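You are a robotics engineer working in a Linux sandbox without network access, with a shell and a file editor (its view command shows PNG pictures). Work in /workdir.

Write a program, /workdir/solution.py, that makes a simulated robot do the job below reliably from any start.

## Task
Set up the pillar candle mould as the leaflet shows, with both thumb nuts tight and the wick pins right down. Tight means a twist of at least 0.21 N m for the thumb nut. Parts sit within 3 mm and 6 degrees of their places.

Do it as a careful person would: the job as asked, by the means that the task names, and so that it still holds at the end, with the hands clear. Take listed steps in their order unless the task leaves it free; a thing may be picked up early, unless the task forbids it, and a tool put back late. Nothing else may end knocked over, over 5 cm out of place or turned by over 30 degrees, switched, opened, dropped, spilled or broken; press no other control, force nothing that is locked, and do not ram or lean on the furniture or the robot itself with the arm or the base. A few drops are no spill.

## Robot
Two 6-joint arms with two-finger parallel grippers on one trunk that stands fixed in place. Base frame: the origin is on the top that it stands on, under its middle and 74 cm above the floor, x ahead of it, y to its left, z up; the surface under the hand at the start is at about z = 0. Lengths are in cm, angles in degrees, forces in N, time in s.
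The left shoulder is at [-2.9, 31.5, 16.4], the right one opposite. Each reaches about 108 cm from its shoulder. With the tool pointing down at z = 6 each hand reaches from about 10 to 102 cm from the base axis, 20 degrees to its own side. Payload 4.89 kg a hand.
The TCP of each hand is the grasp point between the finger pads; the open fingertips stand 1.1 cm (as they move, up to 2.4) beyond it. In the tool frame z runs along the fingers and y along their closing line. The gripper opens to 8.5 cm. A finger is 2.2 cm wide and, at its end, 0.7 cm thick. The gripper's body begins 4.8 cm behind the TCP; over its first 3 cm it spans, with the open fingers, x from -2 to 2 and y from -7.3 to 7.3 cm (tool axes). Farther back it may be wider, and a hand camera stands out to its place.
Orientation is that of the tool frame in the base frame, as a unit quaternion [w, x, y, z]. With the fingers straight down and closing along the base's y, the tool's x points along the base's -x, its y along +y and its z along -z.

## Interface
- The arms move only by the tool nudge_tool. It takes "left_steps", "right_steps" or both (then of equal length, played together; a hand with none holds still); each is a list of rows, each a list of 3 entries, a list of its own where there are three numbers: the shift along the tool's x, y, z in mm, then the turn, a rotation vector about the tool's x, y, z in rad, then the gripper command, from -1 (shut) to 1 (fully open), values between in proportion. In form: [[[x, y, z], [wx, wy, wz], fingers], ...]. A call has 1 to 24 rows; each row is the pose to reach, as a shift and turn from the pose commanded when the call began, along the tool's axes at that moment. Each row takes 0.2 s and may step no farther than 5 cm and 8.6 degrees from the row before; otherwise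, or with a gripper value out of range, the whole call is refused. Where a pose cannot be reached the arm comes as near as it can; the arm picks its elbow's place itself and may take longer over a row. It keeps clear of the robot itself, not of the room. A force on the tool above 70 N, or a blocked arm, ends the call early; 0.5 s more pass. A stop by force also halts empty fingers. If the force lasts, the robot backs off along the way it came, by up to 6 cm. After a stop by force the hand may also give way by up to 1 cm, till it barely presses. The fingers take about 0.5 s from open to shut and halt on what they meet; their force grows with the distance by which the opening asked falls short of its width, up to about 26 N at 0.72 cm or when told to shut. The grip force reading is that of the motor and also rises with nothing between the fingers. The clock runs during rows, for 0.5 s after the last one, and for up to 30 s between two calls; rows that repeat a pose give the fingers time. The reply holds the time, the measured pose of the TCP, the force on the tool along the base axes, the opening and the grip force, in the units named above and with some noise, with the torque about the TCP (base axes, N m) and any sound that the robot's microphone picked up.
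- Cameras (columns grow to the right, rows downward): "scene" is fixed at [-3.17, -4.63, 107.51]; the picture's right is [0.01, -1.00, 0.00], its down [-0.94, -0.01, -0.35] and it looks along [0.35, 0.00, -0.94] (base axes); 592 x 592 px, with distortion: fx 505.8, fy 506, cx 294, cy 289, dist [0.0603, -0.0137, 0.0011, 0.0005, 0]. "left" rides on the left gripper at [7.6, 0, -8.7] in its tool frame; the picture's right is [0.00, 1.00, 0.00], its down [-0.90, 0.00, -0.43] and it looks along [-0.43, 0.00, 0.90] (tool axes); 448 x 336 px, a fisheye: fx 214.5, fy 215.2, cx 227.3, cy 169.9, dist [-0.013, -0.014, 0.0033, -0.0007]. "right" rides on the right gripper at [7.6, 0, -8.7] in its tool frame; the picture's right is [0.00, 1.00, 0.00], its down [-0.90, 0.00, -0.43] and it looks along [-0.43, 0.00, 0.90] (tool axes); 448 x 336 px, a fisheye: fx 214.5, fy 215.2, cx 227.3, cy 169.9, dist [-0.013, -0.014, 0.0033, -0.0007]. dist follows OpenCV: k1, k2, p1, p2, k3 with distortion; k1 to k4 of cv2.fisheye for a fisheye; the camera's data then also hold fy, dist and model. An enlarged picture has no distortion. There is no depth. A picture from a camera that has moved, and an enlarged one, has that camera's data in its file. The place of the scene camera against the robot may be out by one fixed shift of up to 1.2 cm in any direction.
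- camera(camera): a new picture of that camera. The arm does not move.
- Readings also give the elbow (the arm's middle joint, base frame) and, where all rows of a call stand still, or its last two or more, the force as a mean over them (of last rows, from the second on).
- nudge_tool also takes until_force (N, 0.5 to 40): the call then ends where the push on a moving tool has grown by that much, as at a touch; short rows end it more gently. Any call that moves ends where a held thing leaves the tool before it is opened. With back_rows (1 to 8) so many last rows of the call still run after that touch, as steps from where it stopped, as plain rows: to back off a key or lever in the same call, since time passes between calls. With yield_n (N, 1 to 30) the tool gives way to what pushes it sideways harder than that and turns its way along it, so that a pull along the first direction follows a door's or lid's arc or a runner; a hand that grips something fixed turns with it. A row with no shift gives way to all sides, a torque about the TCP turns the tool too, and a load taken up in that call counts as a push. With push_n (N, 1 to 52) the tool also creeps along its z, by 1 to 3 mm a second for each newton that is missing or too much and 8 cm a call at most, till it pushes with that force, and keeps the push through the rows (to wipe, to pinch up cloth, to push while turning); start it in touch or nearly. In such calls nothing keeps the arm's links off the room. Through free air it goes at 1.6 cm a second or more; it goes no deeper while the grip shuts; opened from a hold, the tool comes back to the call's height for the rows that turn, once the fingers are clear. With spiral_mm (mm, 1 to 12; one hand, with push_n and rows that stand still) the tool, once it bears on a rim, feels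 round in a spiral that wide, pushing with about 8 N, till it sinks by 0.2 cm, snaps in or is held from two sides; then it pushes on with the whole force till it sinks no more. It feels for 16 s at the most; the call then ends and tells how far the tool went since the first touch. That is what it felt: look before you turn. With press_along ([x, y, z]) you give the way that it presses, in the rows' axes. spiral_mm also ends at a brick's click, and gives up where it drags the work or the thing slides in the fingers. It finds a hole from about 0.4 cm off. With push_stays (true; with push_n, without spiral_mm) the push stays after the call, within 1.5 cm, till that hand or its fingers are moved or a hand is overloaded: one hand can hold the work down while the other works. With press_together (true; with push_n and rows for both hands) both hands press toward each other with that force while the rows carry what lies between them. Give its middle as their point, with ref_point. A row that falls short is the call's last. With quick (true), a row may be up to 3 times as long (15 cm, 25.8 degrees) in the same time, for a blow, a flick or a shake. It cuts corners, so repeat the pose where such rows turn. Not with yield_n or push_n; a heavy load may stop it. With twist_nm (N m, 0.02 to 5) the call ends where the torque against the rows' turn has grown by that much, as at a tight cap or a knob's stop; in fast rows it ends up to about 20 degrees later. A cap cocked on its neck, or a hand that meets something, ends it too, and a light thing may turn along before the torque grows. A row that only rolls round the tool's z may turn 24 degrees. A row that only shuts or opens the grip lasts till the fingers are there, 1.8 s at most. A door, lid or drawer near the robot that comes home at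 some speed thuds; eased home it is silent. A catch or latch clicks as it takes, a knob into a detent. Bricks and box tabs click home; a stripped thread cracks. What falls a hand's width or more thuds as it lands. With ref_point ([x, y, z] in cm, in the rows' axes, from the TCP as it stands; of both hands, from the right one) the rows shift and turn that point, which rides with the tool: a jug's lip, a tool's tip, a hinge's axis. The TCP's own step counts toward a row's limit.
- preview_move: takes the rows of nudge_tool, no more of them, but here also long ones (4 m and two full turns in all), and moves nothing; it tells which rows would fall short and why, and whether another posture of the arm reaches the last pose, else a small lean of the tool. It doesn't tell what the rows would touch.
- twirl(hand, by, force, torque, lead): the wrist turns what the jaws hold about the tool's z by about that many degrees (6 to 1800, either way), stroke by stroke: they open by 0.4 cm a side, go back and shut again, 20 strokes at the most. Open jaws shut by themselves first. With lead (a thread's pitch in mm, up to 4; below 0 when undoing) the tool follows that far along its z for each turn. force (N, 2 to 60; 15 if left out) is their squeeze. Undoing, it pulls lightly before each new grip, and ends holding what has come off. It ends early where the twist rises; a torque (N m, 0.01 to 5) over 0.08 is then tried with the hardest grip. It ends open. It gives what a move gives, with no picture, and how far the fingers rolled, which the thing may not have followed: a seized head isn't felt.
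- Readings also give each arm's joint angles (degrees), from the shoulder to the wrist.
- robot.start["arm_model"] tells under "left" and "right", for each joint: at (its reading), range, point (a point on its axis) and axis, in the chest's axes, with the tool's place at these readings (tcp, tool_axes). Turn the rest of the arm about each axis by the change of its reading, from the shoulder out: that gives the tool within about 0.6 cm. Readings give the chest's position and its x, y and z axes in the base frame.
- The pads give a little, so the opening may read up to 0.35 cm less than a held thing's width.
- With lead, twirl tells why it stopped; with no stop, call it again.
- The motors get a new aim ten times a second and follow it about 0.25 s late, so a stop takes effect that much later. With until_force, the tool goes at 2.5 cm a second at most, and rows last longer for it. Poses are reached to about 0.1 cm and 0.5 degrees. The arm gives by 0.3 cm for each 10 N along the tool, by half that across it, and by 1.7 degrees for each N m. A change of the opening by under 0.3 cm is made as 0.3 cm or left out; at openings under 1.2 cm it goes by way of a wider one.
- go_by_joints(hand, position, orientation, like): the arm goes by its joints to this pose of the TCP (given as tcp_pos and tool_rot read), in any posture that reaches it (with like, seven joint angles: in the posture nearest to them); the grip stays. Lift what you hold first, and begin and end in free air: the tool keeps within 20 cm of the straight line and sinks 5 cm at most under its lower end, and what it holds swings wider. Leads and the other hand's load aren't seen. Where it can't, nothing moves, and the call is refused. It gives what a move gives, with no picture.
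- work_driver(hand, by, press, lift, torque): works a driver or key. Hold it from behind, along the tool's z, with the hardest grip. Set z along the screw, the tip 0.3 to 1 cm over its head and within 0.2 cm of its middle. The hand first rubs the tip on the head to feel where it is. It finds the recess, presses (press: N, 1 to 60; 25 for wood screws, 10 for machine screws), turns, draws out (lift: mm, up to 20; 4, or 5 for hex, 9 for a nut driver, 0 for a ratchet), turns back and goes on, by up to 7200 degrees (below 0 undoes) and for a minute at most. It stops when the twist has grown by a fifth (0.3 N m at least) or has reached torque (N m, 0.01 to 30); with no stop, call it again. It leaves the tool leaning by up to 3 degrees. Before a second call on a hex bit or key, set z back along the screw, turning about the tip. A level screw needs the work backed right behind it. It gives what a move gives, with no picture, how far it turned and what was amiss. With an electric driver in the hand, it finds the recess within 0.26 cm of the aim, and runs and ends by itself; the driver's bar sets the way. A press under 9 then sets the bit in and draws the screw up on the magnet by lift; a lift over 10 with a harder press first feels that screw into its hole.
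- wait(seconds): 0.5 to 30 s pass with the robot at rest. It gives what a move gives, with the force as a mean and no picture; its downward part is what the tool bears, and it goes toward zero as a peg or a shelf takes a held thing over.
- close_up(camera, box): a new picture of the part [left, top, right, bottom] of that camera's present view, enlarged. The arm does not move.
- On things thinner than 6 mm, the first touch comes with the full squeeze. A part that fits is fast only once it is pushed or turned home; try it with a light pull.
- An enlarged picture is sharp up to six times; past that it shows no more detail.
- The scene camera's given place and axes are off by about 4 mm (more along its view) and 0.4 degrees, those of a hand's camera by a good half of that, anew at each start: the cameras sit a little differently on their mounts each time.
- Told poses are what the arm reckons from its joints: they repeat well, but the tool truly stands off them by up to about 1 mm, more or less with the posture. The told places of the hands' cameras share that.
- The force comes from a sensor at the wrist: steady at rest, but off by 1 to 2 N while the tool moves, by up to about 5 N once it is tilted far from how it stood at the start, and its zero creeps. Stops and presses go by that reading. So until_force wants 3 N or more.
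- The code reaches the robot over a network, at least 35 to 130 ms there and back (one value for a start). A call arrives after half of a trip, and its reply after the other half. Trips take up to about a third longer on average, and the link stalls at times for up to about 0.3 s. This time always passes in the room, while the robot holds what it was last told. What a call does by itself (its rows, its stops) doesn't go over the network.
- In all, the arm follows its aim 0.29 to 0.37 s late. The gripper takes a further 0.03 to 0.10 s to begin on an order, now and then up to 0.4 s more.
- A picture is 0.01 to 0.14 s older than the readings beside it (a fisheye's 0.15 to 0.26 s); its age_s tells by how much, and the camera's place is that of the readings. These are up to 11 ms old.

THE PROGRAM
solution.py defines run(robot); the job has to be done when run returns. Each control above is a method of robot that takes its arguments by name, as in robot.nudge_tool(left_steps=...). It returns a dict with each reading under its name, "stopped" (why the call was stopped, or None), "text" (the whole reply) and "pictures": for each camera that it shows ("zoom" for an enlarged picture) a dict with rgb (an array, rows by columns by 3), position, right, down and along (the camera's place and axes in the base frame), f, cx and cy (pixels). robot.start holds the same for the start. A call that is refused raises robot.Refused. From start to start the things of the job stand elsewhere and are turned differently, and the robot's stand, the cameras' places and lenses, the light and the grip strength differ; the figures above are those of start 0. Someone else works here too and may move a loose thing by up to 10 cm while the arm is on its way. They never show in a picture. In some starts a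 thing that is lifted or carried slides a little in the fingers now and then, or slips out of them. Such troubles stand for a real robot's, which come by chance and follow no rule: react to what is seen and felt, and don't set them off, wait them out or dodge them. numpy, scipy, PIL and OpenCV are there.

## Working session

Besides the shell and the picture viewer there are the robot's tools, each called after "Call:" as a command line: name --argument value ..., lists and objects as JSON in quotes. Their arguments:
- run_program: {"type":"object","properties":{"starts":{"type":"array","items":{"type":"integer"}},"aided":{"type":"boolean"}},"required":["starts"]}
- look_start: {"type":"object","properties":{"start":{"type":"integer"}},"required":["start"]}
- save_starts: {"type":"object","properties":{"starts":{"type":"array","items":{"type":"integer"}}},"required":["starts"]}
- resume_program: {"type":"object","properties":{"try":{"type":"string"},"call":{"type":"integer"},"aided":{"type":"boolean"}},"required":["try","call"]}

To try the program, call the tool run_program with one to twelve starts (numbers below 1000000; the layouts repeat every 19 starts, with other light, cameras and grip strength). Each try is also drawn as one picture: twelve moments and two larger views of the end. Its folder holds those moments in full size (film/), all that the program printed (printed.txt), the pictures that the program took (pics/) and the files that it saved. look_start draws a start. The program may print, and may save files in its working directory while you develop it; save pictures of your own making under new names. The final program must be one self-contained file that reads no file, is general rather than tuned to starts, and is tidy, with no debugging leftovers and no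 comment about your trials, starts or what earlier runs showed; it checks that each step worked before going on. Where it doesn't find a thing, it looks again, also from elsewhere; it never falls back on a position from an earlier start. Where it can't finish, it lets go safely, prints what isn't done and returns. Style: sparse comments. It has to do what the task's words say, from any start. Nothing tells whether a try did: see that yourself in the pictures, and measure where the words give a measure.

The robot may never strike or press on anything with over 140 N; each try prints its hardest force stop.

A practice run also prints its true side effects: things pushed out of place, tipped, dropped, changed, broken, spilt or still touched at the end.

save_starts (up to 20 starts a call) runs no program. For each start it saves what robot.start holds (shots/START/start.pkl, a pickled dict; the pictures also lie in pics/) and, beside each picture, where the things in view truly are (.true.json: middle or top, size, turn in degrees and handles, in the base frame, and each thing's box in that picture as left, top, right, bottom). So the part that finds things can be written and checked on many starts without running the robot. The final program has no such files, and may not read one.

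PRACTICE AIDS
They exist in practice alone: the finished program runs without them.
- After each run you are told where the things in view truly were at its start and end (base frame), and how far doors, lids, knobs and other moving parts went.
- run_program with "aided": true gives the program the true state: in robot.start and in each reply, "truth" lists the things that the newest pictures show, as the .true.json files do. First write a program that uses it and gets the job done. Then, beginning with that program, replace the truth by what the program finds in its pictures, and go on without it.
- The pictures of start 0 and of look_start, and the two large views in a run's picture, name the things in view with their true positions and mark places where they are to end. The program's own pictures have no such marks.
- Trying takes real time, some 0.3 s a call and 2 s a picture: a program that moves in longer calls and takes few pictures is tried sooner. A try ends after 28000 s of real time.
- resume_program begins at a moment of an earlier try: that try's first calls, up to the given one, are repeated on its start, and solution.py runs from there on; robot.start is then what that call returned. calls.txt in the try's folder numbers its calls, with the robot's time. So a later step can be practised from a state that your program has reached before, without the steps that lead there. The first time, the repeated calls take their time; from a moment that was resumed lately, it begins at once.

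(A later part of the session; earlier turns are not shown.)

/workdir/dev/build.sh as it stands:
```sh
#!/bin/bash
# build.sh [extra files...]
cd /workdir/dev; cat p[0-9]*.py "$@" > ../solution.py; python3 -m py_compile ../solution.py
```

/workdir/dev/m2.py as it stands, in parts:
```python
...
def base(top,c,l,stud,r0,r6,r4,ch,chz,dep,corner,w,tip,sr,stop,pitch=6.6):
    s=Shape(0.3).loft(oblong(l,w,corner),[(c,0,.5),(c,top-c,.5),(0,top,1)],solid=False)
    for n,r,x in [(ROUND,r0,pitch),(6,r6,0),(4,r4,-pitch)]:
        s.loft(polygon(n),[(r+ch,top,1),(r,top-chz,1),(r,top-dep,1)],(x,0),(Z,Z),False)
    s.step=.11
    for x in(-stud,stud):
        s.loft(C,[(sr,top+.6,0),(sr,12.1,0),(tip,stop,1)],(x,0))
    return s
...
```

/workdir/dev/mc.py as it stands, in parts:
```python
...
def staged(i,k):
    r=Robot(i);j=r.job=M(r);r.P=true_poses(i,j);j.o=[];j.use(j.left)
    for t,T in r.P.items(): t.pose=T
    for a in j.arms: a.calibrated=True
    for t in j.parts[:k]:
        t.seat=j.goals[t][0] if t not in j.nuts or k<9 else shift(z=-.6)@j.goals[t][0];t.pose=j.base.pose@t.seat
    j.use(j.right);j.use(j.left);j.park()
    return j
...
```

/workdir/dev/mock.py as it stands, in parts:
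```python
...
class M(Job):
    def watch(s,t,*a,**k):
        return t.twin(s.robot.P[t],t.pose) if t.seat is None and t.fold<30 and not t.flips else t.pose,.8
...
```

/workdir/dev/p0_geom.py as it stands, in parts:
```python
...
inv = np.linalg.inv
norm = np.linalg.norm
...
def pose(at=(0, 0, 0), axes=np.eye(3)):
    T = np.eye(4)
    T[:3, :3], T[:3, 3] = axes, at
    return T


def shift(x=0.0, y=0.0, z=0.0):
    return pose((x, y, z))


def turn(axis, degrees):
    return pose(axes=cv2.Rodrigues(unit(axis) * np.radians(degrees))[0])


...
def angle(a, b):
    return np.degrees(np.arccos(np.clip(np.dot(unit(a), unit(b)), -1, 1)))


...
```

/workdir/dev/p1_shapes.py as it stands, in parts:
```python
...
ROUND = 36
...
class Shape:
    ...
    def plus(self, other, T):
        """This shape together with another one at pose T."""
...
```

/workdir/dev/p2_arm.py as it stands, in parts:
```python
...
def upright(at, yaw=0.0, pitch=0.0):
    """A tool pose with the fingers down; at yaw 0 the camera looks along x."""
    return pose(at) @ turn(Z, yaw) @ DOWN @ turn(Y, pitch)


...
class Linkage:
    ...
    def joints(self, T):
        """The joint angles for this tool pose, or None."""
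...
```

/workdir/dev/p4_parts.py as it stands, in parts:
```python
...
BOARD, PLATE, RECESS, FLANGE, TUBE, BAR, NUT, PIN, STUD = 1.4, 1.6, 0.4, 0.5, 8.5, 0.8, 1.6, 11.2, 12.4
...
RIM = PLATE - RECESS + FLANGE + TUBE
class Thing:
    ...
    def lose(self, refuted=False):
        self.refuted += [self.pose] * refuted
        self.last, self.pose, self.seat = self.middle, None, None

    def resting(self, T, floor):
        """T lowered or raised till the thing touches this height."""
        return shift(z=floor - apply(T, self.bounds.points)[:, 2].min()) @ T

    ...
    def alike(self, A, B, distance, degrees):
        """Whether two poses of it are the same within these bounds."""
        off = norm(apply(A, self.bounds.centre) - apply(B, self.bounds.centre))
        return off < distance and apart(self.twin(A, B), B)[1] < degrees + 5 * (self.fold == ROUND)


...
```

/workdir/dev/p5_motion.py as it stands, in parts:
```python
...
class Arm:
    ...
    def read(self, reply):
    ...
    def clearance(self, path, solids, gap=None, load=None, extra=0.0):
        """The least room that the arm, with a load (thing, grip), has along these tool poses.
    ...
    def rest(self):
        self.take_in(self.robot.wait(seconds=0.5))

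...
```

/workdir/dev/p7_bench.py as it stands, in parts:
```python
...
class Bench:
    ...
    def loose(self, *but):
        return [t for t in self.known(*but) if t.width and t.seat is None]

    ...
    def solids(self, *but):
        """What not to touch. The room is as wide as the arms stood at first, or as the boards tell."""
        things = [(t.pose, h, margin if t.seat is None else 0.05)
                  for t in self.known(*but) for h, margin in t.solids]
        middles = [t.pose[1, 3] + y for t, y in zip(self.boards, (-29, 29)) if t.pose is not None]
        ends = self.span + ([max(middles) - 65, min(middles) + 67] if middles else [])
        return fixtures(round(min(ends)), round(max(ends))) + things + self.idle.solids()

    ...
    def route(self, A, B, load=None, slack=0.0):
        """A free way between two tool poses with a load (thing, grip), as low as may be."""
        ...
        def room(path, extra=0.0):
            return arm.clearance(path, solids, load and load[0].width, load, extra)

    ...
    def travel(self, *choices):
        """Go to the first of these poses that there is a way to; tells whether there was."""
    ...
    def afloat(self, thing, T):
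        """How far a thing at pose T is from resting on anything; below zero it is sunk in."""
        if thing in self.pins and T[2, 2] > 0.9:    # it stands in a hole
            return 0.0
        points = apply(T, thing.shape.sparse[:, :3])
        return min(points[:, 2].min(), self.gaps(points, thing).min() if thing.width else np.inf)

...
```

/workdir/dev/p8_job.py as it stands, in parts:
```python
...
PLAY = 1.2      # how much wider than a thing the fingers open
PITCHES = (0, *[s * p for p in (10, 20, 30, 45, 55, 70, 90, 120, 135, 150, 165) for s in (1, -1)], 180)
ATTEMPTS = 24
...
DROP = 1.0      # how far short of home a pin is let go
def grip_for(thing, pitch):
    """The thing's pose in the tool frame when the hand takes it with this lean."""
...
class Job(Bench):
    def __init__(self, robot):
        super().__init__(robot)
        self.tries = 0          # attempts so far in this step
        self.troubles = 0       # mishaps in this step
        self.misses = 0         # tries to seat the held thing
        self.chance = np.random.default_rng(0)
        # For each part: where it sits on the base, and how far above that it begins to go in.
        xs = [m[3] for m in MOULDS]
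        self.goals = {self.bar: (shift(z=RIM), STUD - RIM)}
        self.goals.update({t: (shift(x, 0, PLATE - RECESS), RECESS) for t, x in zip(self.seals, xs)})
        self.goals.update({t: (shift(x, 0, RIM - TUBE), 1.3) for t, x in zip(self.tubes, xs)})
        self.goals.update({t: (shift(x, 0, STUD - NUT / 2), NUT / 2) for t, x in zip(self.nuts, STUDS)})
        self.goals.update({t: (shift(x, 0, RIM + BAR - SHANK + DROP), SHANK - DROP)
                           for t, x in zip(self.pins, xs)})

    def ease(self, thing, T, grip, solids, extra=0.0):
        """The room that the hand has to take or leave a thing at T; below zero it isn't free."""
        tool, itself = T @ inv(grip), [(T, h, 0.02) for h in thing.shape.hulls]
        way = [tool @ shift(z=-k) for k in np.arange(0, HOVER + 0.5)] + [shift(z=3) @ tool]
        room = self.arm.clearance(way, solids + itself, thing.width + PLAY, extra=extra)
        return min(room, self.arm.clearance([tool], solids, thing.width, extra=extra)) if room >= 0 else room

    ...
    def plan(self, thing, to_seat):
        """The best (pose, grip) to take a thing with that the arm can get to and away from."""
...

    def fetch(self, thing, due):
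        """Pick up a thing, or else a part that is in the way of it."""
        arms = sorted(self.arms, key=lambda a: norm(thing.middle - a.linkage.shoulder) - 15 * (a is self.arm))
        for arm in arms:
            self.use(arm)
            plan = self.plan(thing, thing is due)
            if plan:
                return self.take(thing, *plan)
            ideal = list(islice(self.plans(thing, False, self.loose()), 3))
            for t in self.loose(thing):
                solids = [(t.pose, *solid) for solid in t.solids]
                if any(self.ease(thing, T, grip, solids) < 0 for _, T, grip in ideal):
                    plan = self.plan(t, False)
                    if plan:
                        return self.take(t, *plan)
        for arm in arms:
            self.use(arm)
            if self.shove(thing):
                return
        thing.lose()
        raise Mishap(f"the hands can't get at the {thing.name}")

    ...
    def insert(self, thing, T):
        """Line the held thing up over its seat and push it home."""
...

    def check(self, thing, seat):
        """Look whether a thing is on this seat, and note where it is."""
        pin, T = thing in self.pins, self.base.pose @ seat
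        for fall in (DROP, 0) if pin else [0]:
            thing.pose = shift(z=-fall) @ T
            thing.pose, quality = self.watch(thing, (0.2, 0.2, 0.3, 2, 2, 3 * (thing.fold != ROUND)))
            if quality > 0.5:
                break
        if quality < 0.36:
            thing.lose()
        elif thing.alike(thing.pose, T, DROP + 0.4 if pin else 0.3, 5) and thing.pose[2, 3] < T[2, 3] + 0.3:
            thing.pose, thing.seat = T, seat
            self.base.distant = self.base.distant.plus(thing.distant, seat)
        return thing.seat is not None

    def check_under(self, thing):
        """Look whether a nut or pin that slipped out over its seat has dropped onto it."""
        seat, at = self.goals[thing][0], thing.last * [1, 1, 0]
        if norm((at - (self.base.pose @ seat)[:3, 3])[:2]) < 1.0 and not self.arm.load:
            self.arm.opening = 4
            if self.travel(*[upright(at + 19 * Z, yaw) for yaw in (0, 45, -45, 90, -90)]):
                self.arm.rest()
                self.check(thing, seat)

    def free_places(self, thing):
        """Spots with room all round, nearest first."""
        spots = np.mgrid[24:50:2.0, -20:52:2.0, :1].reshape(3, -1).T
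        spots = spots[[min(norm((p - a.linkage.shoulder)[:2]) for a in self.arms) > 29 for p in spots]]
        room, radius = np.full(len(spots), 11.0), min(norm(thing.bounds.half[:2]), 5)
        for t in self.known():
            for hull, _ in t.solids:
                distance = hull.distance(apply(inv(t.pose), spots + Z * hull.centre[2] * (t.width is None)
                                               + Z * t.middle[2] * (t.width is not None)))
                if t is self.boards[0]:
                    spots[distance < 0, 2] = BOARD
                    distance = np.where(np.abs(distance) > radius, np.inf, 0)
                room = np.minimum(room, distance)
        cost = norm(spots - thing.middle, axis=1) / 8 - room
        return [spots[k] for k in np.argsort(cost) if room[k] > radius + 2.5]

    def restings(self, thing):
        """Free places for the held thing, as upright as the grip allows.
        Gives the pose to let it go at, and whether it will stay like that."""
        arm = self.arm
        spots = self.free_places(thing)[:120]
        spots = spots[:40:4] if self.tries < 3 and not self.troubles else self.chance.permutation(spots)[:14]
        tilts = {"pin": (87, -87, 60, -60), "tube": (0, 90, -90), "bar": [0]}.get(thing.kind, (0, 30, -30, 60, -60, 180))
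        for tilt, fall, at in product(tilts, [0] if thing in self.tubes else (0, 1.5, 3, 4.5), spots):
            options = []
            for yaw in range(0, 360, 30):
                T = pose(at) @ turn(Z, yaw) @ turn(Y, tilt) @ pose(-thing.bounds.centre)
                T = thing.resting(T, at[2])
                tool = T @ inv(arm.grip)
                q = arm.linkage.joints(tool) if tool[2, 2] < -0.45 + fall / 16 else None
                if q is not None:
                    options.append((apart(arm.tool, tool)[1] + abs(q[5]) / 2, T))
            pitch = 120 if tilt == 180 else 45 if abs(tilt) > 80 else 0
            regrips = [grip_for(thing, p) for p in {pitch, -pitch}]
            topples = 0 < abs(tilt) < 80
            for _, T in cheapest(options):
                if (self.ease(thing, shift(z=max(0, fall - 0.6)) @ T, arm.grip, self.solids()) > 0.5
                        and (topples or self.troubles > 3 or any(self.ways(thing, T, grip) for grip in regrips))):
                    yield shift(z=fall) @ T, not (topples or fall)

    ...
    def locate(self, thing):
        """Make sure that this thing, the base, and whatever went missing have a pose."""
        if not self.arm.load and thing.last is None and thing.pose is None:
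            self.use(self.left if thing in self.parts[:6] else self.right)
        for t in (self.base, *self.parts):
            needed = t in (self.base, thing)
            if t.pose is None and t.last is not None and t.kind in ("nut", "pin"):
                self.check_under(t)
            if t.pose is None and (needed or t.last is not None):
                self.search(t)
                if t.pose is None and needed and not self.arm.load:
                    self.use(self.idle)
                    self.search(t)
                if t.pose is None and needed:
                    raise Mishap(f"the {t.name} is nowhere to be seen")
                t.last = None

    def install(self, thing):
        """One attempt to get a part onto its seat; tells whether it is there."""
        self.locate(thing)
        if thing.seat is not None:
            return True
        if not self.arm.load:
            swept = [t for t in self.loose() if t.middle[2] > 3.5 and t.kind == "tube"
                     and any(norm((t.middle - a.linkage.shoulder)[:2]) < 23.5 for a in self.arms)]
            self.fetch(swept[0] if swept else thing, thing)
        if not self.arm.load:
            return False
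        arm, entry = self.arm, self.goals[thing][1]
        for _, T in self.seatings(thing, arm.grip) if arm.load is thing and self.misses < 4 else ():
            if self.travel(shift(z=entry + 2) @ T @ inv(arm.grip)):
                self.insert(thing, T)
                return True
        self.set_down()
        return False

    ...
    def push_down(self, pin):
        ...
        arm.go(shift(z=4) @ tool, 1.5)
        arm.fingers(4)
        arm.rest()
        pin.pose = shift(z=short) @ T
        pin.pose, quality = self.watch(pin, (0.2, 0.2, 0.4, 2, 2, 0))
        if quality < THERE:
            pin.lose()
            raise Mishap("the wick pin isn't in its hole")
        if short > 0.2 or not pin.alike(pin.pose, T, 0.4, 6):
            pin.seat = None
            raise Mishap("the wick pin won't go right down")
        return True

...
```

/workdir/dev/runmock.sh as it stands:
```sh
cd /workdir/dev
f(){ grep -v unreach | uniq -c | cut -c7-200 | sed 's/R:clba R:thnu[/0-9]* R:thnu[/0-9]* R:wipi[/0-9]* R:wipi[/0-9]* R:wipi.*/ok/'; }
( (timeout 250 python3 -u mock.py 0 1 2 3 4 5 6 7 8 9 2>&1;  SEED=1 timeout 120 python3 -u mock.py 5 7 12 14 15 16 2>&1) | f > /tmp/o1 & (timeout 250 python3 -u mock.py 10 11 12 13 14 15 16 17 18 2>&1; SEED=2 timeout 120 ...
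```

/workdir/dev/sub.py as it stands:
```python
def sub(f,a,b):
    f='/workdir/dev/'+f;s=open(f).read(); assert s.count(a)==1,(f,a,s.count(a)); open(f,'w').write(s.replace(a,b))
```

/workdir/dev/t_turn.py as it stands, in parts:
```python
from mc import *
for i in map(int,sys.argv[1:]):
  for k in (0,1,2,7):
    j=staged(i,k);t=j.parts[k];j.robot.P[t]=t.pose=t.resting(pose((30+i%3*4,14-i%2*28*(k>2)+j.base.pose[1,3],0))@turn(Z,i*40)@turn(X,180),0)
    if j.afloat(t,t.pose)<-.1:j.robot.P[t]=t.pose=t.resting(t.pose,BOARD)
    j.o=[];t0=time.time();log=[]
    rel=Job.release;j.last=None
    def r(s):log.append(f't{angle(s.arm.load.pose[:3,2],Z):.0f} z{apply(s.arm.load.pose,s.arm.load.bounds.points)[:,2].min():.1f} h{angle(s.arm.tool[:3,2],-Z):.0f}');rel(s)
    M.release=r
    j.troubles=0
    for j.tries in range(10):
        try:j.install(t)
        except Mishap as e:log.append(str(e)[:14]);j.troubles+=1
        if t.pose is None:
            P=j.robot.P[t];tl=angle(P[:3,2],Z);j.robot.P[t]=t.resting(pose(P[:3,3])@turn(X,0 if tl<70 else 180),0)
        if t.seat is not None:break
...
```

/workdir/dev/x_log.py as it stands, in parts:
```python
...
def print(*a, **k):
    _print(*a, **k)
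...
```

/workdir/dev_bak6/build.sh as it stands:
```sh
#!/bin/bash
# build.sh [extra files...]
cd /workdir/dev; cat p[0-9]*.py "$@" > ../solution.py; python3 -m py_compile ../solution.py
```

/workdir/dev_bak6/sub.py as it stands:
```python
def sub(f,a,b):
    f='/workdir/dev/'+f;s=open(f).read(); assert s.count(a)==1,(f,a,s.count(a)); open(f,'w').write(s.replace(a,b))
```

```bash
cd /workdir/dev && cat > /tmp/t.py <<'E'
import sys; sys.path.insert(0,'/workdir/dev')
from mc import *
for i,k in ((6,2),(10,0),(5,0)):
  j=staged(i,k);t=j.parts[k]
  j.robot.P[t]=t.pose=t.resting(pose((30+i%3*4,14+j.base.pose[1,3],0))@turn(X,180),0)
  arm=j.arm;arm.load=t;spots=j.free_places(t);print(i,[tuple(int(v) for v in s) for s in spots[:40]])
  for p in (120,135,-135,-140):
    arm.grip=g=grip_for(t,p)
    for tilt in (60,-60,65,-65):
      row=[]
      for fall in (0,1.5,3,4.5):
        n=m=0
        for at in spots[:40:3]:
          ok=kin=False
          for yaw in range(0,360,30):
            T=t.resting(pose(at)@turn(Z,yaw)@turn(Y,tilt)@pose(-t.bounds.centre),at[2]);tool=T@inv(g)
            if tool[2,2]<-.15 and arm.linkage.joints(tool) is not None:
              kin=True
              if j.ease(t,shift(z=max(0,fall-.6))@T,g,j.solids())>.5: ok=True;break
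          n+=ok;m+=kin
        row.append(f'{n}/{m}')
      if m:print('  ',p,tilt,f'hand {angle(tool[:3,2],-Z):.0f}',*row,flush=True)
E
timeout 500 python3 -u /tmp/t.py
```

```text
6 [(24, 6, 0), (26, 6, 0), (28, 6, 0), (30, 6, 0), (24, 8, 0), (32, 6, 0), (30, 4, 0), (32, 4, 0), (28, 4, 0), (34, 4, 0), (26, 4, 0), (24, 4, 0), (36, 4, 0), (38, 4, 0), (40, 4, 0), (26, 8, 0), (34, 6, 0), (42, 4, 0), (44, 4, 0)]
   120 60 hand 60 0/7 0/7 5/7 6/7
   120 65 hand 55 0/7 6/7 7/7 7/7
   135 60 hand 75 0/7 0/7 0/7 0/7
   135 65 hand 70 0/7 0/7 0/7 0/7
   -135 -60 hand 75 0/7 0/7 0/7 2/7
   -135 -65 hand 70 0/7 1/7 2/7 3/7
   -140 -60 hand 80 0/7 0/7 0/7 0/7
   -140 -65 hand 75 0/7 0/7 0/7 2/7
10 [(24, 16, 0), (26, 16, 0), (24, 18, 0), (24, 14, 0), (26, 18, 0), (26, 14, 0), (28, 16, 0), (28, 14, 0), (26, 20, 0), (44, 18, 0), (46, 18, 0), (44, 20, 0), (46, 20, 0), (24, 12, 0), (46, 16, 0), (46, -4, 0)]
   120 60 hand 60 0/6 0/6 0/6 1/6
   120 65 hand 55 0/6 2/6 3/6 4/6
   135 60 hand 75 0/6 0/6 0/6 0/6
   135 65 hand 70 0/6 0/6 0/6 0/6
   -135 -60 hand 75 0/6 0/6 3/6 3/6
   -135 -65 hand 70 0/6 0/6 3/6 3/6
   -140 -60 hand 80 0/6 0/6 0/6 3/6
   -140 -65 hand 75 0/6 0/6 3/6 3/6
5 [(42, 4, 0), (42, 2, 0), (44, 4, 0), (44, 2, 0), (42, 0, 0), (44, 0, 0), (42, 6, 0), (44, -2, 0), (44, 6, 0), (42, -2, 0), (44, -4, 0), (40, 6, 0), (44, -6, 0), (42, -4, 0), (40, 4, 0), (42, -6, 0), (40, 2, 0), (46, 6, 0), (46, 4, 0), (40, 8, 0), (46, 2, 0), (40, 0, 0), (42, 8, 0), (46, 0, 0), (44, 8, 0), (46, -2, 0), (46, 8, 0), (40, -2, 0), (46, -4, 0), (42, -8, 0), (44, -8, 0), (46, -6, 0), (40, -4, 0), (46, -8, 0), (40, -6, 0), (40, -8, 0)]
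   120 60 hand 60 0/12 0/12 1/12 5/12
   120 65 hand 55 0/12 2/12 6/12 11/12
   135 60 hand 75 0/12 0/12 0/12 0/12
   135 65 hand 70 0/12 0/12 0/12 2/12
   -135 -60 hand 75 0/12 0/12 0/12 0/12
   -135 -65 hand 70 0/12 0/12 0/12 0/12
   -140 -60 hand 80 0/12 0/12 0/12 0/12
   -140 -65 hand 75 0/12 0/12 0/12 0/12
```

```bash
cd /workdir/dev && cat > /tmp/t.py <<'E'
import sys; sys.path.insert(0,'/workdir/dev')
from mc import *
i,k=int(sys.argv[1]),int(sys.argv[2])
j=staged(i,k);t=j.parts[k];j.robot.P[t]=t.pose=t.resting(pose((30+i%3*4,14-i%2*28*(k>2)+j.base.pose[1,3],0))@turn(Z,i*40)@turn(X,180),0)
if j.afloat(t,t.pose)<-.1:j.robot.P[t]=t.pose=t.resting(t.pose,BOARD)
print(t.pose[:3,3])
j.troubles=0
for j.tries in range(3):
    try:j.install(t)
    except Mishap as e:
        print(e,j.o);arm=j.arm
        print('camera side',(inv(arm.grip)[:3,0]).round(2))
        R=list(islice(j.restings(t),8));print(len(R),len(j.free_places(t)))
        for T,st in R:
            B=shift(z=1.5)@T@inv(arm.grip)
            print(T[:3,3].round(1),round(angle(T[:3,2],Z)),st,round(arm.clearance([B],j.solids(t),t.width,(t,arm.grip)),2),bool(j.route(arm.tool,B,(t,arm.grip))))
        break
E
timeout 200 python3 -u /tmp/t.py 6 2;timeout 200 python3 -u /tmp/t.py 10 0;timeout 200 python3 -u /tmp/t.py 5 0
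```

```text
[30.   30.6   3.16]
no free place for the square seal ['rotu/45', '>(24,6)', 'sqse/135']
camera side [ 0.71  0.   -0.71]
0 8
[34.   16.8   1.76]
no free place for the round seal ['rotu/10', '>(24,14)', 'rose/135']
camera side [ 0.71  0.   -0.71]
0 6
[38.   14.1   3.16]
no free place for the round seal ['rotu/45', '>(42,2)', 'rose/135']
camera side [ 0.71  0.   -0.71]
0 5
```

```bash
cd /workdir/dev && python3 - <<'E'
from sub import sub
sub('p8_job.py','''PITCHES = (0, *[s * p for p in (10, 20, 30, 45, 55, 70, 90, 120, 135, 150, 165) for s in (1, -1)], 180)''',
'''PITCHES = (0, *[s * p for p in (10, 20, 30, 45, 55, 70, 90, 150, 165) for s in (1, -1)], 120, 125, -135, 180)''')
sub('p8_job.py','''        spots = np.mgrid[24:50:2.0, -20:52:2.0, :1].reshape(3, -1).T''','''        spots = np.mgrid[16:52:2.0, -20:52:2.0, :1].reshape(3, -1).T''')
sub('p8_job.py','''        cost = norm(spots - thing.middle, axis=1) / 8 - room
        return [spots[k] for k in np.argsort(cost) if room[k] > radius + 2.5]''','''        cost = norm(spots - thing.middle, axis=1) / 8 - room + np.maximum(24 - spots[:, 0], 0) / 2
        return [spots[k] for k in np.argsort(cost) if room[k] > radius + (2.5 if thing in self.tubes else 1.2)]''')
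sub('p8_job.py','''(0, 30, -30, 60, -60, 180))''','''(0, 30, -30, 60, -60, 66, -66, 180))''')
E
./build.sh; (timeout 280 python3 -u t_turn.py 5 7 9 > /tmp/o1 2>&1 & timeout 280 python3 -u t_turn.py 6 10 12 > /tmp/o2 2>&1; wait); cat /tmp/o1 /tmp/o2 | cut -c1-300
```

```text
5 round seal rotu/45 >(42,2) rose/135 >(16,-6) views2/3 rose ['t0 z-0.2 h45', 't66 z2.8 h69', 't0 z1.2 h0'] 7s
5 hexagonal seal rotu/45 >(42,2) hese/135 >(16,8) views2/3 hese ['t0 z-0.2 h45', 't60 z4.3 h75', 't0 z1.2 h0'] 4s
5 square seal rotu/45 >(42,2) sqse/150 >(18,12) sqse/120 >(20,-10) views2/3 R:sqse ['t0 z-0.2 h45', 'no free place ', 'no free place ', 't180 z-0.2 h30', 't60 z2.8 h60', 't0 z1.2 h0'] 25s
5 thumb nut dragTrue R:thnu/135 >(40,0) R:thnu ['t66 z2.8 h69', 't0 z11.6 h0'] 9s
7 round seal R:hetu/10 >(44,6) hetu >(44,6) hetu >(44,6) hetu >(38,48) dragFalse dragFalse sqtu/70 >(24,12) rose/120 >(44,0) rose ['t0 z-0.2 h10', 't0 z-0.2 h0', 't0 z-0.2 h0', 't0 z-0.2 h0', "the hands can'", 't90 z-0.2 h20', 't60 z2.8 h60', 't0 z1.2 h0'] 20s
7 hexagonal seal R:hetu/10 >(44,8) hetu >(44,6) hetu >(44,6) hetu >(44,14) dragFalse dragFalse hetu >(44,8) hetu >(36,50) sqtu/70 >(42,6) hese/120 >(32,12) hese ['t0 z-0.2 h10', 't0 z-0.2 h0', 't0 z-0.2 h0', 't0 z-0.2 h0', "the hands can'", 't0 z-0.2 h0', 't0 z-0.2 h0', 't90 z-0.2 h20', 't60 z2.8 h6
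7 square seal R:hetu/10 >(44,4) hetu >(44,4) hetu >(44,4) hetu >(36,50) dragFalse dragFalse sqtu/70 >(42,8) sqse/120 >(18,-8) views2/3 sqse ['t0 z-0.2 h10', 't0 z-0.2 h0', 't0 z-0.2 h0', 't0 z-0.2 h0', "the hands can'", 't90 z-0.2 h20', 't60 z4.3 h60', 't0 z1.2 h0'] 13s
7 thumb nut R:thnu/120 >(32,14) views2/3 thnu ['t60 z4.3 h60', 't0 z11.6 h0'] 5s
9 round seal rotu/30 >(16,14) rose/135 >(38,-8) rose/120 >(42,-8) rose ['t0 z-0.2 h30', 't180 z-0.2 h45', 't60 z2.8 h60', 't0 z1.2 h0'] 14s
9 hexagonal seal rotu/30 >(40,-6) hese/135 >(24,14) hese ['t0 z-0.2 h30', 't66 z1.3 h69', 't0 z1.2 h0'] 5s
9 square seal rotu/30 >(44,14) sqse/120 >(44,4) sqse ['t0 z-0.2 h30', 't60 z2.8 h60', 't0 z1.2 h0'] 8s
9 thumb nut R:thnu/150 >(24,-12) R:thnu/120 >(38,-12) R:thnu ['no free place ', 't180 z-0.2 h30', 't60 z4.3 h60', 't0 z11.6 h0'] 36s
6 round seal rotu/45 >(24,6) hetu >(36,4) dragFalse dragFalse views2/3 dragFalse dragFalse views2/3 dragFalse dragFalse views2/3 dragFalse dragFalse views2/3 dragFalse dragFalse views2/3 dragFalse dragFalse views2/3 dragFalse dragFalse views2/3 dragFalse dragFalse ['t0 z-0.2 h45', 't0 z-0.2 h0', "th
6 hexagonal seal rotu/45 >(24,6) hetu >(36,4) sqtu >(50,24) dragFalse dragFalse views2/3 dragFalse dragFalse views2/3 dragFalse dragFalse views2/3 dragFalse dragFalse views2/3 dragFalse dragFalse views2/3 dragFalse dragFalse views2/3 dragFalse dragFalse ['t0 z-0.2 h45', 't0 z-0.2 h0', 't0 z-0.2 h0',
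6 square seal rotu/45 >(24,6) sqse/135 >(34,6) sqse/10 ['t0 z-0.2 h45', 't66 z4.3 h69', 't0 z1.2 h10'] 5s
6 thumb nut thnu/120 >(22,6) thnu ['t60 z4.3 h60', 't0 z11.6 h0'] 4s
10 round seal rotu/10 >(20,16) rose/135 >(32,14) rose ['t0 z-0.2 h10', 't60 z4.3 h75', 't0 z1.2 h0'] 4s
10 hexagonal seal rotu/10 >(20,16) hese/150 >(32,18) hese/120 >(32,18) hese ['t0 z-0.2 h10', 't180 z-0.2 h30', 't60 z4.3 h60', 't0 z1.2 h0'] 5s
10 square seal rotu/10 >(22,14) sqse/150 >(38,16) sqse/150 >(44,-2) sqse/135 >(30,16) sqse ['t0 z-0.2 h10', 'no free place ', 'no free place ', 'no free place ', 'no free place ', 't180 z-0.2 h30', 't180 z-0.2 h30', 't60 z4.3 h75', 't0 z1.2 h0'] 71s
10 thumb nut thnu/120 >(34,16) thnu ['t60 z4.3 h60', 't0 z11.6 h0'] 5s
12 round seal rotu/20 >(34,50) rose/120 >(48,12) rose ['t0 z-0.2 h20', 't60 z2.8 h60', 't0 z1.2 h0'] 6s
12 hexagonal seal rotu/20 >(46,14) hese/125 >(34,50) hese ['t0 z-0.2 h20', 't60 z4.3 h65', 't0 z1.2 h0'] 7s
12 square seal rotu/20 >(46,16) sqse/125 >(34,50) sqse ['t0 z-0.2 h20', 't60 z4.3 h65', 't0 z1.2 h0'] 8s
   unreachable [31.63 18.    8.42]
12 thumb nut thnu/120 >(38,18) views0/3 R:thnu ['t60 z4.3 h60', 't0 z11.6 h0'] 6s
```

```bash
cd /workdir/dev && python3 - <<'E'
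from sub import sub
sub('p8_job.py','''        self.misses = 0         # tries to seat the held thing
''','''        self.misses = 0         # tries to seat the held thing
        self.due = None         # the part whose turn it is
''')
sub('p8_job.py','''        """Spots with room all round, nearest first."""''','''        """Spots with room all round and out of the way, the best first."""''')
sub('p8_job.py','''np.maximum(24 - spots[:, 0], 0) / 2
''','''np.maximum(24 - spots[:, 0], 0) / 2
        if self.due in self.loose():
            cost += np.maximum(16 + 2 * self.tries - norm(spots - self.due.middle, axis=1), 0) / 2
''')
sub('p8_job.py','''    def fetch(self, thing, due):
        """Pick up a thing, or else a part that is in the way of it."""''','''    def fetch(self, thing):
        """Pick up a thing, or else a part that is in the way of it."""''')
sub('p8_job.py','''self.plan(thing, thing is due)''','''self.plan(thing, thing is self.due)''')
sub('p8_job.py','''self.fetch(swept[0] if swept else thing, thing)''','''self.fetch(swept[0] if swept else thing)''')
sub('p8_job.py','''        self.locate(thing)
        if thing.seat is not None:''','''        self.due = thing
        self.locate(thing)
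        if thing.seat is not None:''')
E
./build.sh; (timeout 280 python3 -u t_turn.py 7 8 11 > /tmp/o1 2>&1 & timeout 280 python3 -u t_turn.py 13 14 15 16 > /tmp/o2 2>&1; wait); cat /tmp/o1 /tmp/o2 | cut -c1-200
```

```text
7 round seal R:hetu/10 >(44,2) hetu >(42,2) hetu >(44,-8) dragFalse dragFalse sqtu/70 >(38,6) rose/120 >(22,14) rose ['t0 z-0.2 h10', 't0 z-0.2 h0', 't0 z-0.2 h0', "the hands can'", 't90 z-0.2 h20', '
7 hexagonal seal R:hetu/10 >(44,2) dragFalse dragFalse hetu >(44,14) hetu >(38,48) sqtu/70 >(40,4) hese/120 >(46,12) sqtu/45 >(22,14) sqtu >(36,14) sqtu >(22,14) sqtu >(32,8) ['t0 z-0.2 h10', "the han
7 square seal R:hetu/10 >(44,2) dragFalse dragFalse sqtu/70 >(22,14) sqse/120 >(40,12) sqse ['t0 z-0.2 h10', "the hands can'", 't90 z-0.2 h20', 't60 z4.3 h60', 't0 z1.2 h0'] 8s
7 thumb nut R:thnu/120 >(32,14) views2/3 thnu ['t60 z4.3 h60', 't0 z11.6 h0'] 4s
8 round seal rotu/20 >(36,48) rose/135 >(30,2) rose ['t0 z-0.2 h20', 't66 z4.3 h69', 't0 z1.2 h0'] 7s
8 hexagonal seal rotu/20 >(36,48) hese/135 >(26,4) hese/120 >(28,4) hese ['t0 z-0.2 h20', 't180 z-0.2 h45', 't60 z4.3 h60', 't0 z1.2 h0'] 12s
8 square seal rotu/20 >(36,48) sqse/135 >(26,4) sqse/120 >(26,4) sqse ['t0 z-0.2 h20', 't180 z-0.2 h45', 't60 z2.8 h60', 't0 z1.2 h0'] 11s
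8 thumb nut thnu/180 >(38,6) thnu/120 >(38,6) thnu ['t180 z-0.2 h0', 't60 z4.3 h60', 't0 z11.6 h0'] 7s
11 round seal rotu/20 >(36,42) rose/135 >(18,10) rose ['t0 z-0.2 h20', 't60 z4.3 h75', 't0 z1.2 h0'] 6s
11 hexagonal seal rotu/20 >(36,42) hese/135 >(18,10) hese ['t0 z-0.2 h20', 't60 z4.3 h75', 't0 z1.2 h0'] 5s
11 square seal rotu/20 >(36,42) sqse/150 >(18,14) sqse/125 >(46,0) sqse ['t0 z-0.2 h20', 't180 z-0.2 h30', 't60 z4.3 h65', 't0 z1.2 h0'] 10s
11 thumb nut R:thnu/135 >(44,-6) R:thnu/120 >(46,-8) R:thnu ['t180 z-0.2 h45', 't60 z4.3 h60', 't0 z11.6 h0'] 9s
13 round seal rotu/10 >(36,46) rose/120 >(18,12) rose ['t0 z-0.2 h10', 't60 z2.8 h60', 't0 z1.2 h0'] 6s
13 hexagonal seal rotu/10 >(36,46) hese/120 >(20,12) hese ['t0 z-0.2 h10', 't60 z2.8 h60', 't0 z1.2 h0'] 5s
13 square seal rotu/10 >(36,46) sqse/150 >(24,12) sqse/120 >(18,14) sqse ['t0 z-0.2 h10', 't180 z-0.2 h30', 't60 z2.8 h60', 't0 z1.2 h0'] 6s
13 thumb nut R:thnu/150 >(30,14) thnu/150 >(30,12) thnu/125 >(24,14) thnu ['t180 z-0.2 h30', 't180 z-0.2 h30', 't66 z4.3 h59', 't0 z11.6 h0'] 8s
14 round seal rose/125 >(24,10) rose ['t60 z4.3 h65', 't0 z1.2 h0'] 3s
14 hexagonal seal hese/135 >(24,10) hese ['t60 z4.3 h75', 't0 z1.2 h0'] 2s
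14 square seal sqse/135 >(22,10) sqse ['t60 z4.3 h75', 't0 z1.2 h0'] 2s
14 thumb nut thnu/120 >(38,14) thnu ['t60 z4.3 h60', 't0 z11.6 h0'] 3s
15 round seal rose/125 >(48,8) rose ['t60 z4.3 h65', 't0 z1.2 h0'] 3s
15 hexagonal seal hese/125 >(48,10) hese ['t60 z4.3 h65', 't0 z1.2 h0'] 6s
15 square seal sqse/150 >(22,-8) sqse/120 >(22,-8) views2/3 sqse ['t180 z-0.2 h30', 't60 z2.8 h60', 't0 z1.2 h0'] 6s
15 thumb nut R:thnu/150 >(24,-10) R:thnu/120 >(20,-8) R:thnu ['t180 z-0.2 h30', 't60 z4.3 h60', 't0 z11.6 h0'] 5s
16 round seal rose/125 >(30,16) rose ['t66 z4.3 h59', 't0 z1.2 h0'] 9s
16 hexagonal seal hese/135 >(28,16) hese ['t60 z4.3 h75', 't0 z1.2 h0'] 3s
16 square seal sqse/125 >(38,18) sqse ['t66 z2.8 h59', 't0 z1.2 h0'] 9s
16 thumb nut thnu/120 >(34,16) thnu ['t60 z4.3 h60', 't0 z11.6 h0'] 4s
```

```bash
cd /workdir/dev && python3 - <<'E'
from sub import sub
sub('p8_job.py','''            for t in self.loose(thing):
                solids = [(t.pose, *solid)''','''            for t in sorted(self.loose(thing), key=lambda t: norm(t.middle - thing.middle)):
                solids = [(t.pose, *solid)''')
E
./build.sh; timeout 200 python3 -u t_turn.py 7 2>&1 | cut -c1-200; bash runmock.sh | cut -c1-130
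```

```text
7 round seal R:hetu/10 >(44,2) hetu >(42,2) hetu >(44,-8) dragFalse dragFalse sqtu/70 >(16,-8) rose/120 >(42,14) rose ['t0 z-0.2 h10', 't0 z-0.2 h0', 't0 z-0.2 h0', "the hands can'", 't90 z-0.2 h20', 
7 hexagonal seal R:hetu/10 >(44,2) dragFalse dragFalse sqtu/70 >(36,48) hese/120 >(36,10) hese ['t0 z-0.2 h10', "the hands can'", 't90 z-0.2 h20', 't60 z2.8 h60', 't0 z1.2 h0'] 13s
7 square seal R:hetu/10 >(44,2) dragFalse dragFalse sqtu/70 >(42,12) sqse/120 >(34,50) sqse ['t0 z-0.2 h10', "the hands can'", 't90 z-0.2 h20', 't60 z2.8 h60', 't0 z1.2 h0'] 13s
7 thumb nut R:thnu/120 >(32,14) views2/3 thnu ['t60 z4.3 h60', 't0 z11.6 h0'] 6s
1 0 cpu 15 t 492 rose/10 hese/10 sqse rotu hetu sqtu ok
1 1 cpu 19 t 507 rose/10 hese sqse rotu hetu sqtu/30 ok
1 2 cpu 17 t 534 rotu/20 >(36,46) rose hese sqse rotu hetu sqtu ok
1 3 cpu 13 t 512 rotu/20 >(28,16) rose/20 hese sqse rotu hetu sqtu ok
1 4 cpu 17 t 539 rotu/30 >(34,50) rose/10 hese sqse rotu hetu sqtu ok
1 5 cpu 19 t 572 rotu/45 >(42,4) rose/30 hese sqse/10 rotu hetu sqtu/70 >(36,50) sqtu/45 >(36,50) sqtu ok
1 6 cpu 79 t 559 views2/3 rotu/45 >(24,6) rose/30 hese sqse/10 rotu hetu sqtu clba thnu thnu wipi/10 wipi/20 wipi/10
1 7 cpu 20 t 542 rose/20 hese sqse rotu/30 hetu sqtu/70 >(32,14) sqtu/30 ok
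1 8 cpu 19 t 514 rotu/20 >(36,48) rose hese/30 sqse rotu hetu sqtu ok
1 9 cpu 16 t 522 rotu/30 >(18,14) rose/20 hese sqse rotu hetu sqtu ok
1 5 cpu 13 t 571 rotu/45 >(42,4) rose/30 hese sqse/10 rotu hetu sqtu/90 >(36,50) sqtu/45 >(36,50) sqtu ok
1 7 cpu 14 t 569 rose/20 hese sqse rotu/55 >(34,50) rotu hetu sqtu/45 >(32,14) sqtu ok
1 12 cpu 12 t 545 rotu/20 >(34,50) rose/10 hese sqse rotu hetu sqtu/45 >(40,50) sqtu ok
1 14 cpu 13 t 568 rose/10 hese sqse rotu/45 >(24,10) rotu hetu sqtu/70 >(36,46) sqtu/45 >(36,46) sqtu ok
1 15 cpu 17 t 584 rose hese sqtu >(48,10) sqse rotu/70 >(36,46) rotu/45 >(36,46) rotu hetu sqtu ok
1 16 cpu 14 t 547 rose/45 >(30,16) rose hese sqse rotu/45 >(42,18) rotu hetu sqtu ok
1 10 cpu 19 t 599 rotu/10 >(24,16) rose/20 hese hetu >(34,18) sqse rotu hetu sqtu/70 >(30,20) sqtu/45 >(30,20) sqtu ok
1 11 cpu 16 t 526 rotu/20 >(36,42) rose hese sqse/10 rotu hetu sqtu ok
1 12 cpu 17 t 568 rotu/20 >(34,50) rose/10 hese sqse rotu hetu sqtu/70 >(40,50) sqtu/45 >(40,50) sqtu ok
1 13 cpu 13 t 522 rotu/10 >(36,46) rose hese sqse rotu hetu sqtu ok
1 14 cpu 19 t 568 rose/10 hese sqse rotu/55 >(24,10) rotu hetu sqtu/70 >(36,46) sqtu/45 >(36,46) sqtu ok
1 15 cpu 24 t 583 rose hese sqtu >(48,10) sqse rotu/70 >(36,46) rotu/45 >(36,46) rotu hetu sqtu ok
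1 16 cpu 20 t 538 rose/45 >(30,16) rose hese sqse rotu/30 hetu sqtu ok
1 17 cpu 12 t 502 rose hese sqse rotu hetu sqtu ok
1 18 cpu 14 t 524 rotu >(36,48) rose/30 hese sqse rotu hetu sqtu ok
1 5 cpu 19 t 570 rotu/45 >(42,4) rose/30 hese sqse/10 rotu hetu sqtu/90 >(36,50) sqtu/45 >(36,50) sqtu ok
1 7 cpu 23 t 567 rose/20 hese sqse rotu/55 >(34,50) rotu hetu sqtu/45 >(32,14) sqtu ok
1 12 cpu 17 t 547 rotu/20 >(34,50) rose/10 hese sqse rotu hetu sqtu/55 >(40,50) sqtu ok
1 14 cpu 19 t 589 rose/10 hese sqse rotu/70 >(24,10) rotu/45 >(24,10) rotu hetu sqtu/70 >(36,46) sqtu/45 >(36,46) sqtu ok
1 15 cpu 11 t 553 rose hese sqtu >(48,10) sqse rotu/45 >(36,46) rotu hetu sqtu ok
1 16 cpu 12 t 542 rose/45 >(30,16) rose hese sqse rotu/55 >(42,18) rotu hetu sqtu ok
```

```bash
cd /workdir/dev && python3 - <<'E'
from sub import sub
s=open('p8_job.py').read()
a=s.index('    def check(self, thing, seat):');b=s.index('    def free_places(')
s=s[:a]+'''    def check(self, thing, seat):
        """Look whether a thing is on this seat, or has sunk on from there, and note where it is."""
        falls = {"pin": (DROP, 0), "nut": (0, STUD - NUT / 2 - RIM - BAR)}.get(thing.kind, [0])
        for fall in falls:
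            thing.pose = self.base.pose @ shift(z=-fall) @ seat
            thing.pose, quality = self.watch(thing, (0.2, 0.2, 0.3, 2, 2, 3 * (thing.fold != ROUND)))
            if quality > 0.5:
                break
        fall = (self.base.pose @ seat)[2, 3] - thing.pose[2, 3]
        seat = shift(z=-np.clip(fall, 0, max(falls))) @ seat
        if quality < 0.36:
            thing.lose()
        elif thing.alike(thing.pose, self.base.pose @ seat, 0.4 if thing in self.pins else 0.3, 5):
            thing.pose, thing.seat = self.base.pose @ seat, seat
            self.base.distant = self.base.distant.plus(thing.distant, seat)
        return thing.seat is not None

    def check_seat(self, thing):
        """Look whether a missing nut or pin has dropped onto its seat."""
        seat, last = self.goals[thing][0], thing.last
        at = (self.base.pose @ seat)[:3, 3] * [1, 1, 0]
        if (norm((at - last)[:2]) < 1.0 or self.troubles > 2) and not self.arm.load:
            self.arm.opening = 4
            if self.travel(*[upright(at + 19 * Z, yaw) for yaw in (0, 45, -45, 90, -90)]):
                self.arm.rest()
                self.check(thing, seat)
                thing.last = last

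'''+s[b:]
s=s.replace('self.check_under(t)','self.check_seat(t)')
open('p8_job.py','w').write(s)
E
grep -n "check_under\|check_seat" *.py; sed -n '/def locate/,/def install/p' p8_job.py
```

```text
p8_job.py:341:    def check_seat(self, thing):
p8_job.py:419:                self.check_seat(t)
    def locate(self, thing):
        """Make sure that this thing, the base, and whatever went missing have a pose."""
        if not self.arm.load and thing.last is None and thing.pose is None:
            self.use(self.left if thing in self.parts[:6] else self.right)
        for t in (self.base, *self.parts):
            needed = t in (self.base, thing)
            if t.pose is None and t.last is not None and t.kind in ("nut", "pin"):
                self.check_seat(t)
            if t.pose is None and (needed or t.last is not None):
                self.search(t)
                if t.pose is None and needed and not self.arm.load:
                    self.use(self.idle)
                    self.search(t)
                if t.pose is None and needed:
                    raise Mishap(f"the {t.name} is nowhere to be seen")
                t.last = None

    def install(self, thing):
```

```bash
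cd /workdir/dev && python3 - <<'E'
from sub import sub
sub('p8_job.py','''not pin.alike(pin.pose, T, 0.4, 6)''','''not pin.alike(pin.pose, T, 0.6, 6)''')
E
./build.sh; timeout 100 python3 -u mock.py 0 12 | cut -c1-200; ./build.sh x_log.py x_drop.py
```

```text
0 cpu 10 t 492 rose/10 hese/10 sqse rotu hetu sqtu R:clba R:thnu R:thnu R:wipi R:wipi R:wipi
12 cpu 13 t 568 rotu/20 >(34,50) rose/10 hese sqse rotu hetu sqtu/70 >(40,50) sqtu/45 >(40,50) sqtu R:clba R:thnu R:thnu R:wipi R:wipi R:wipi
```

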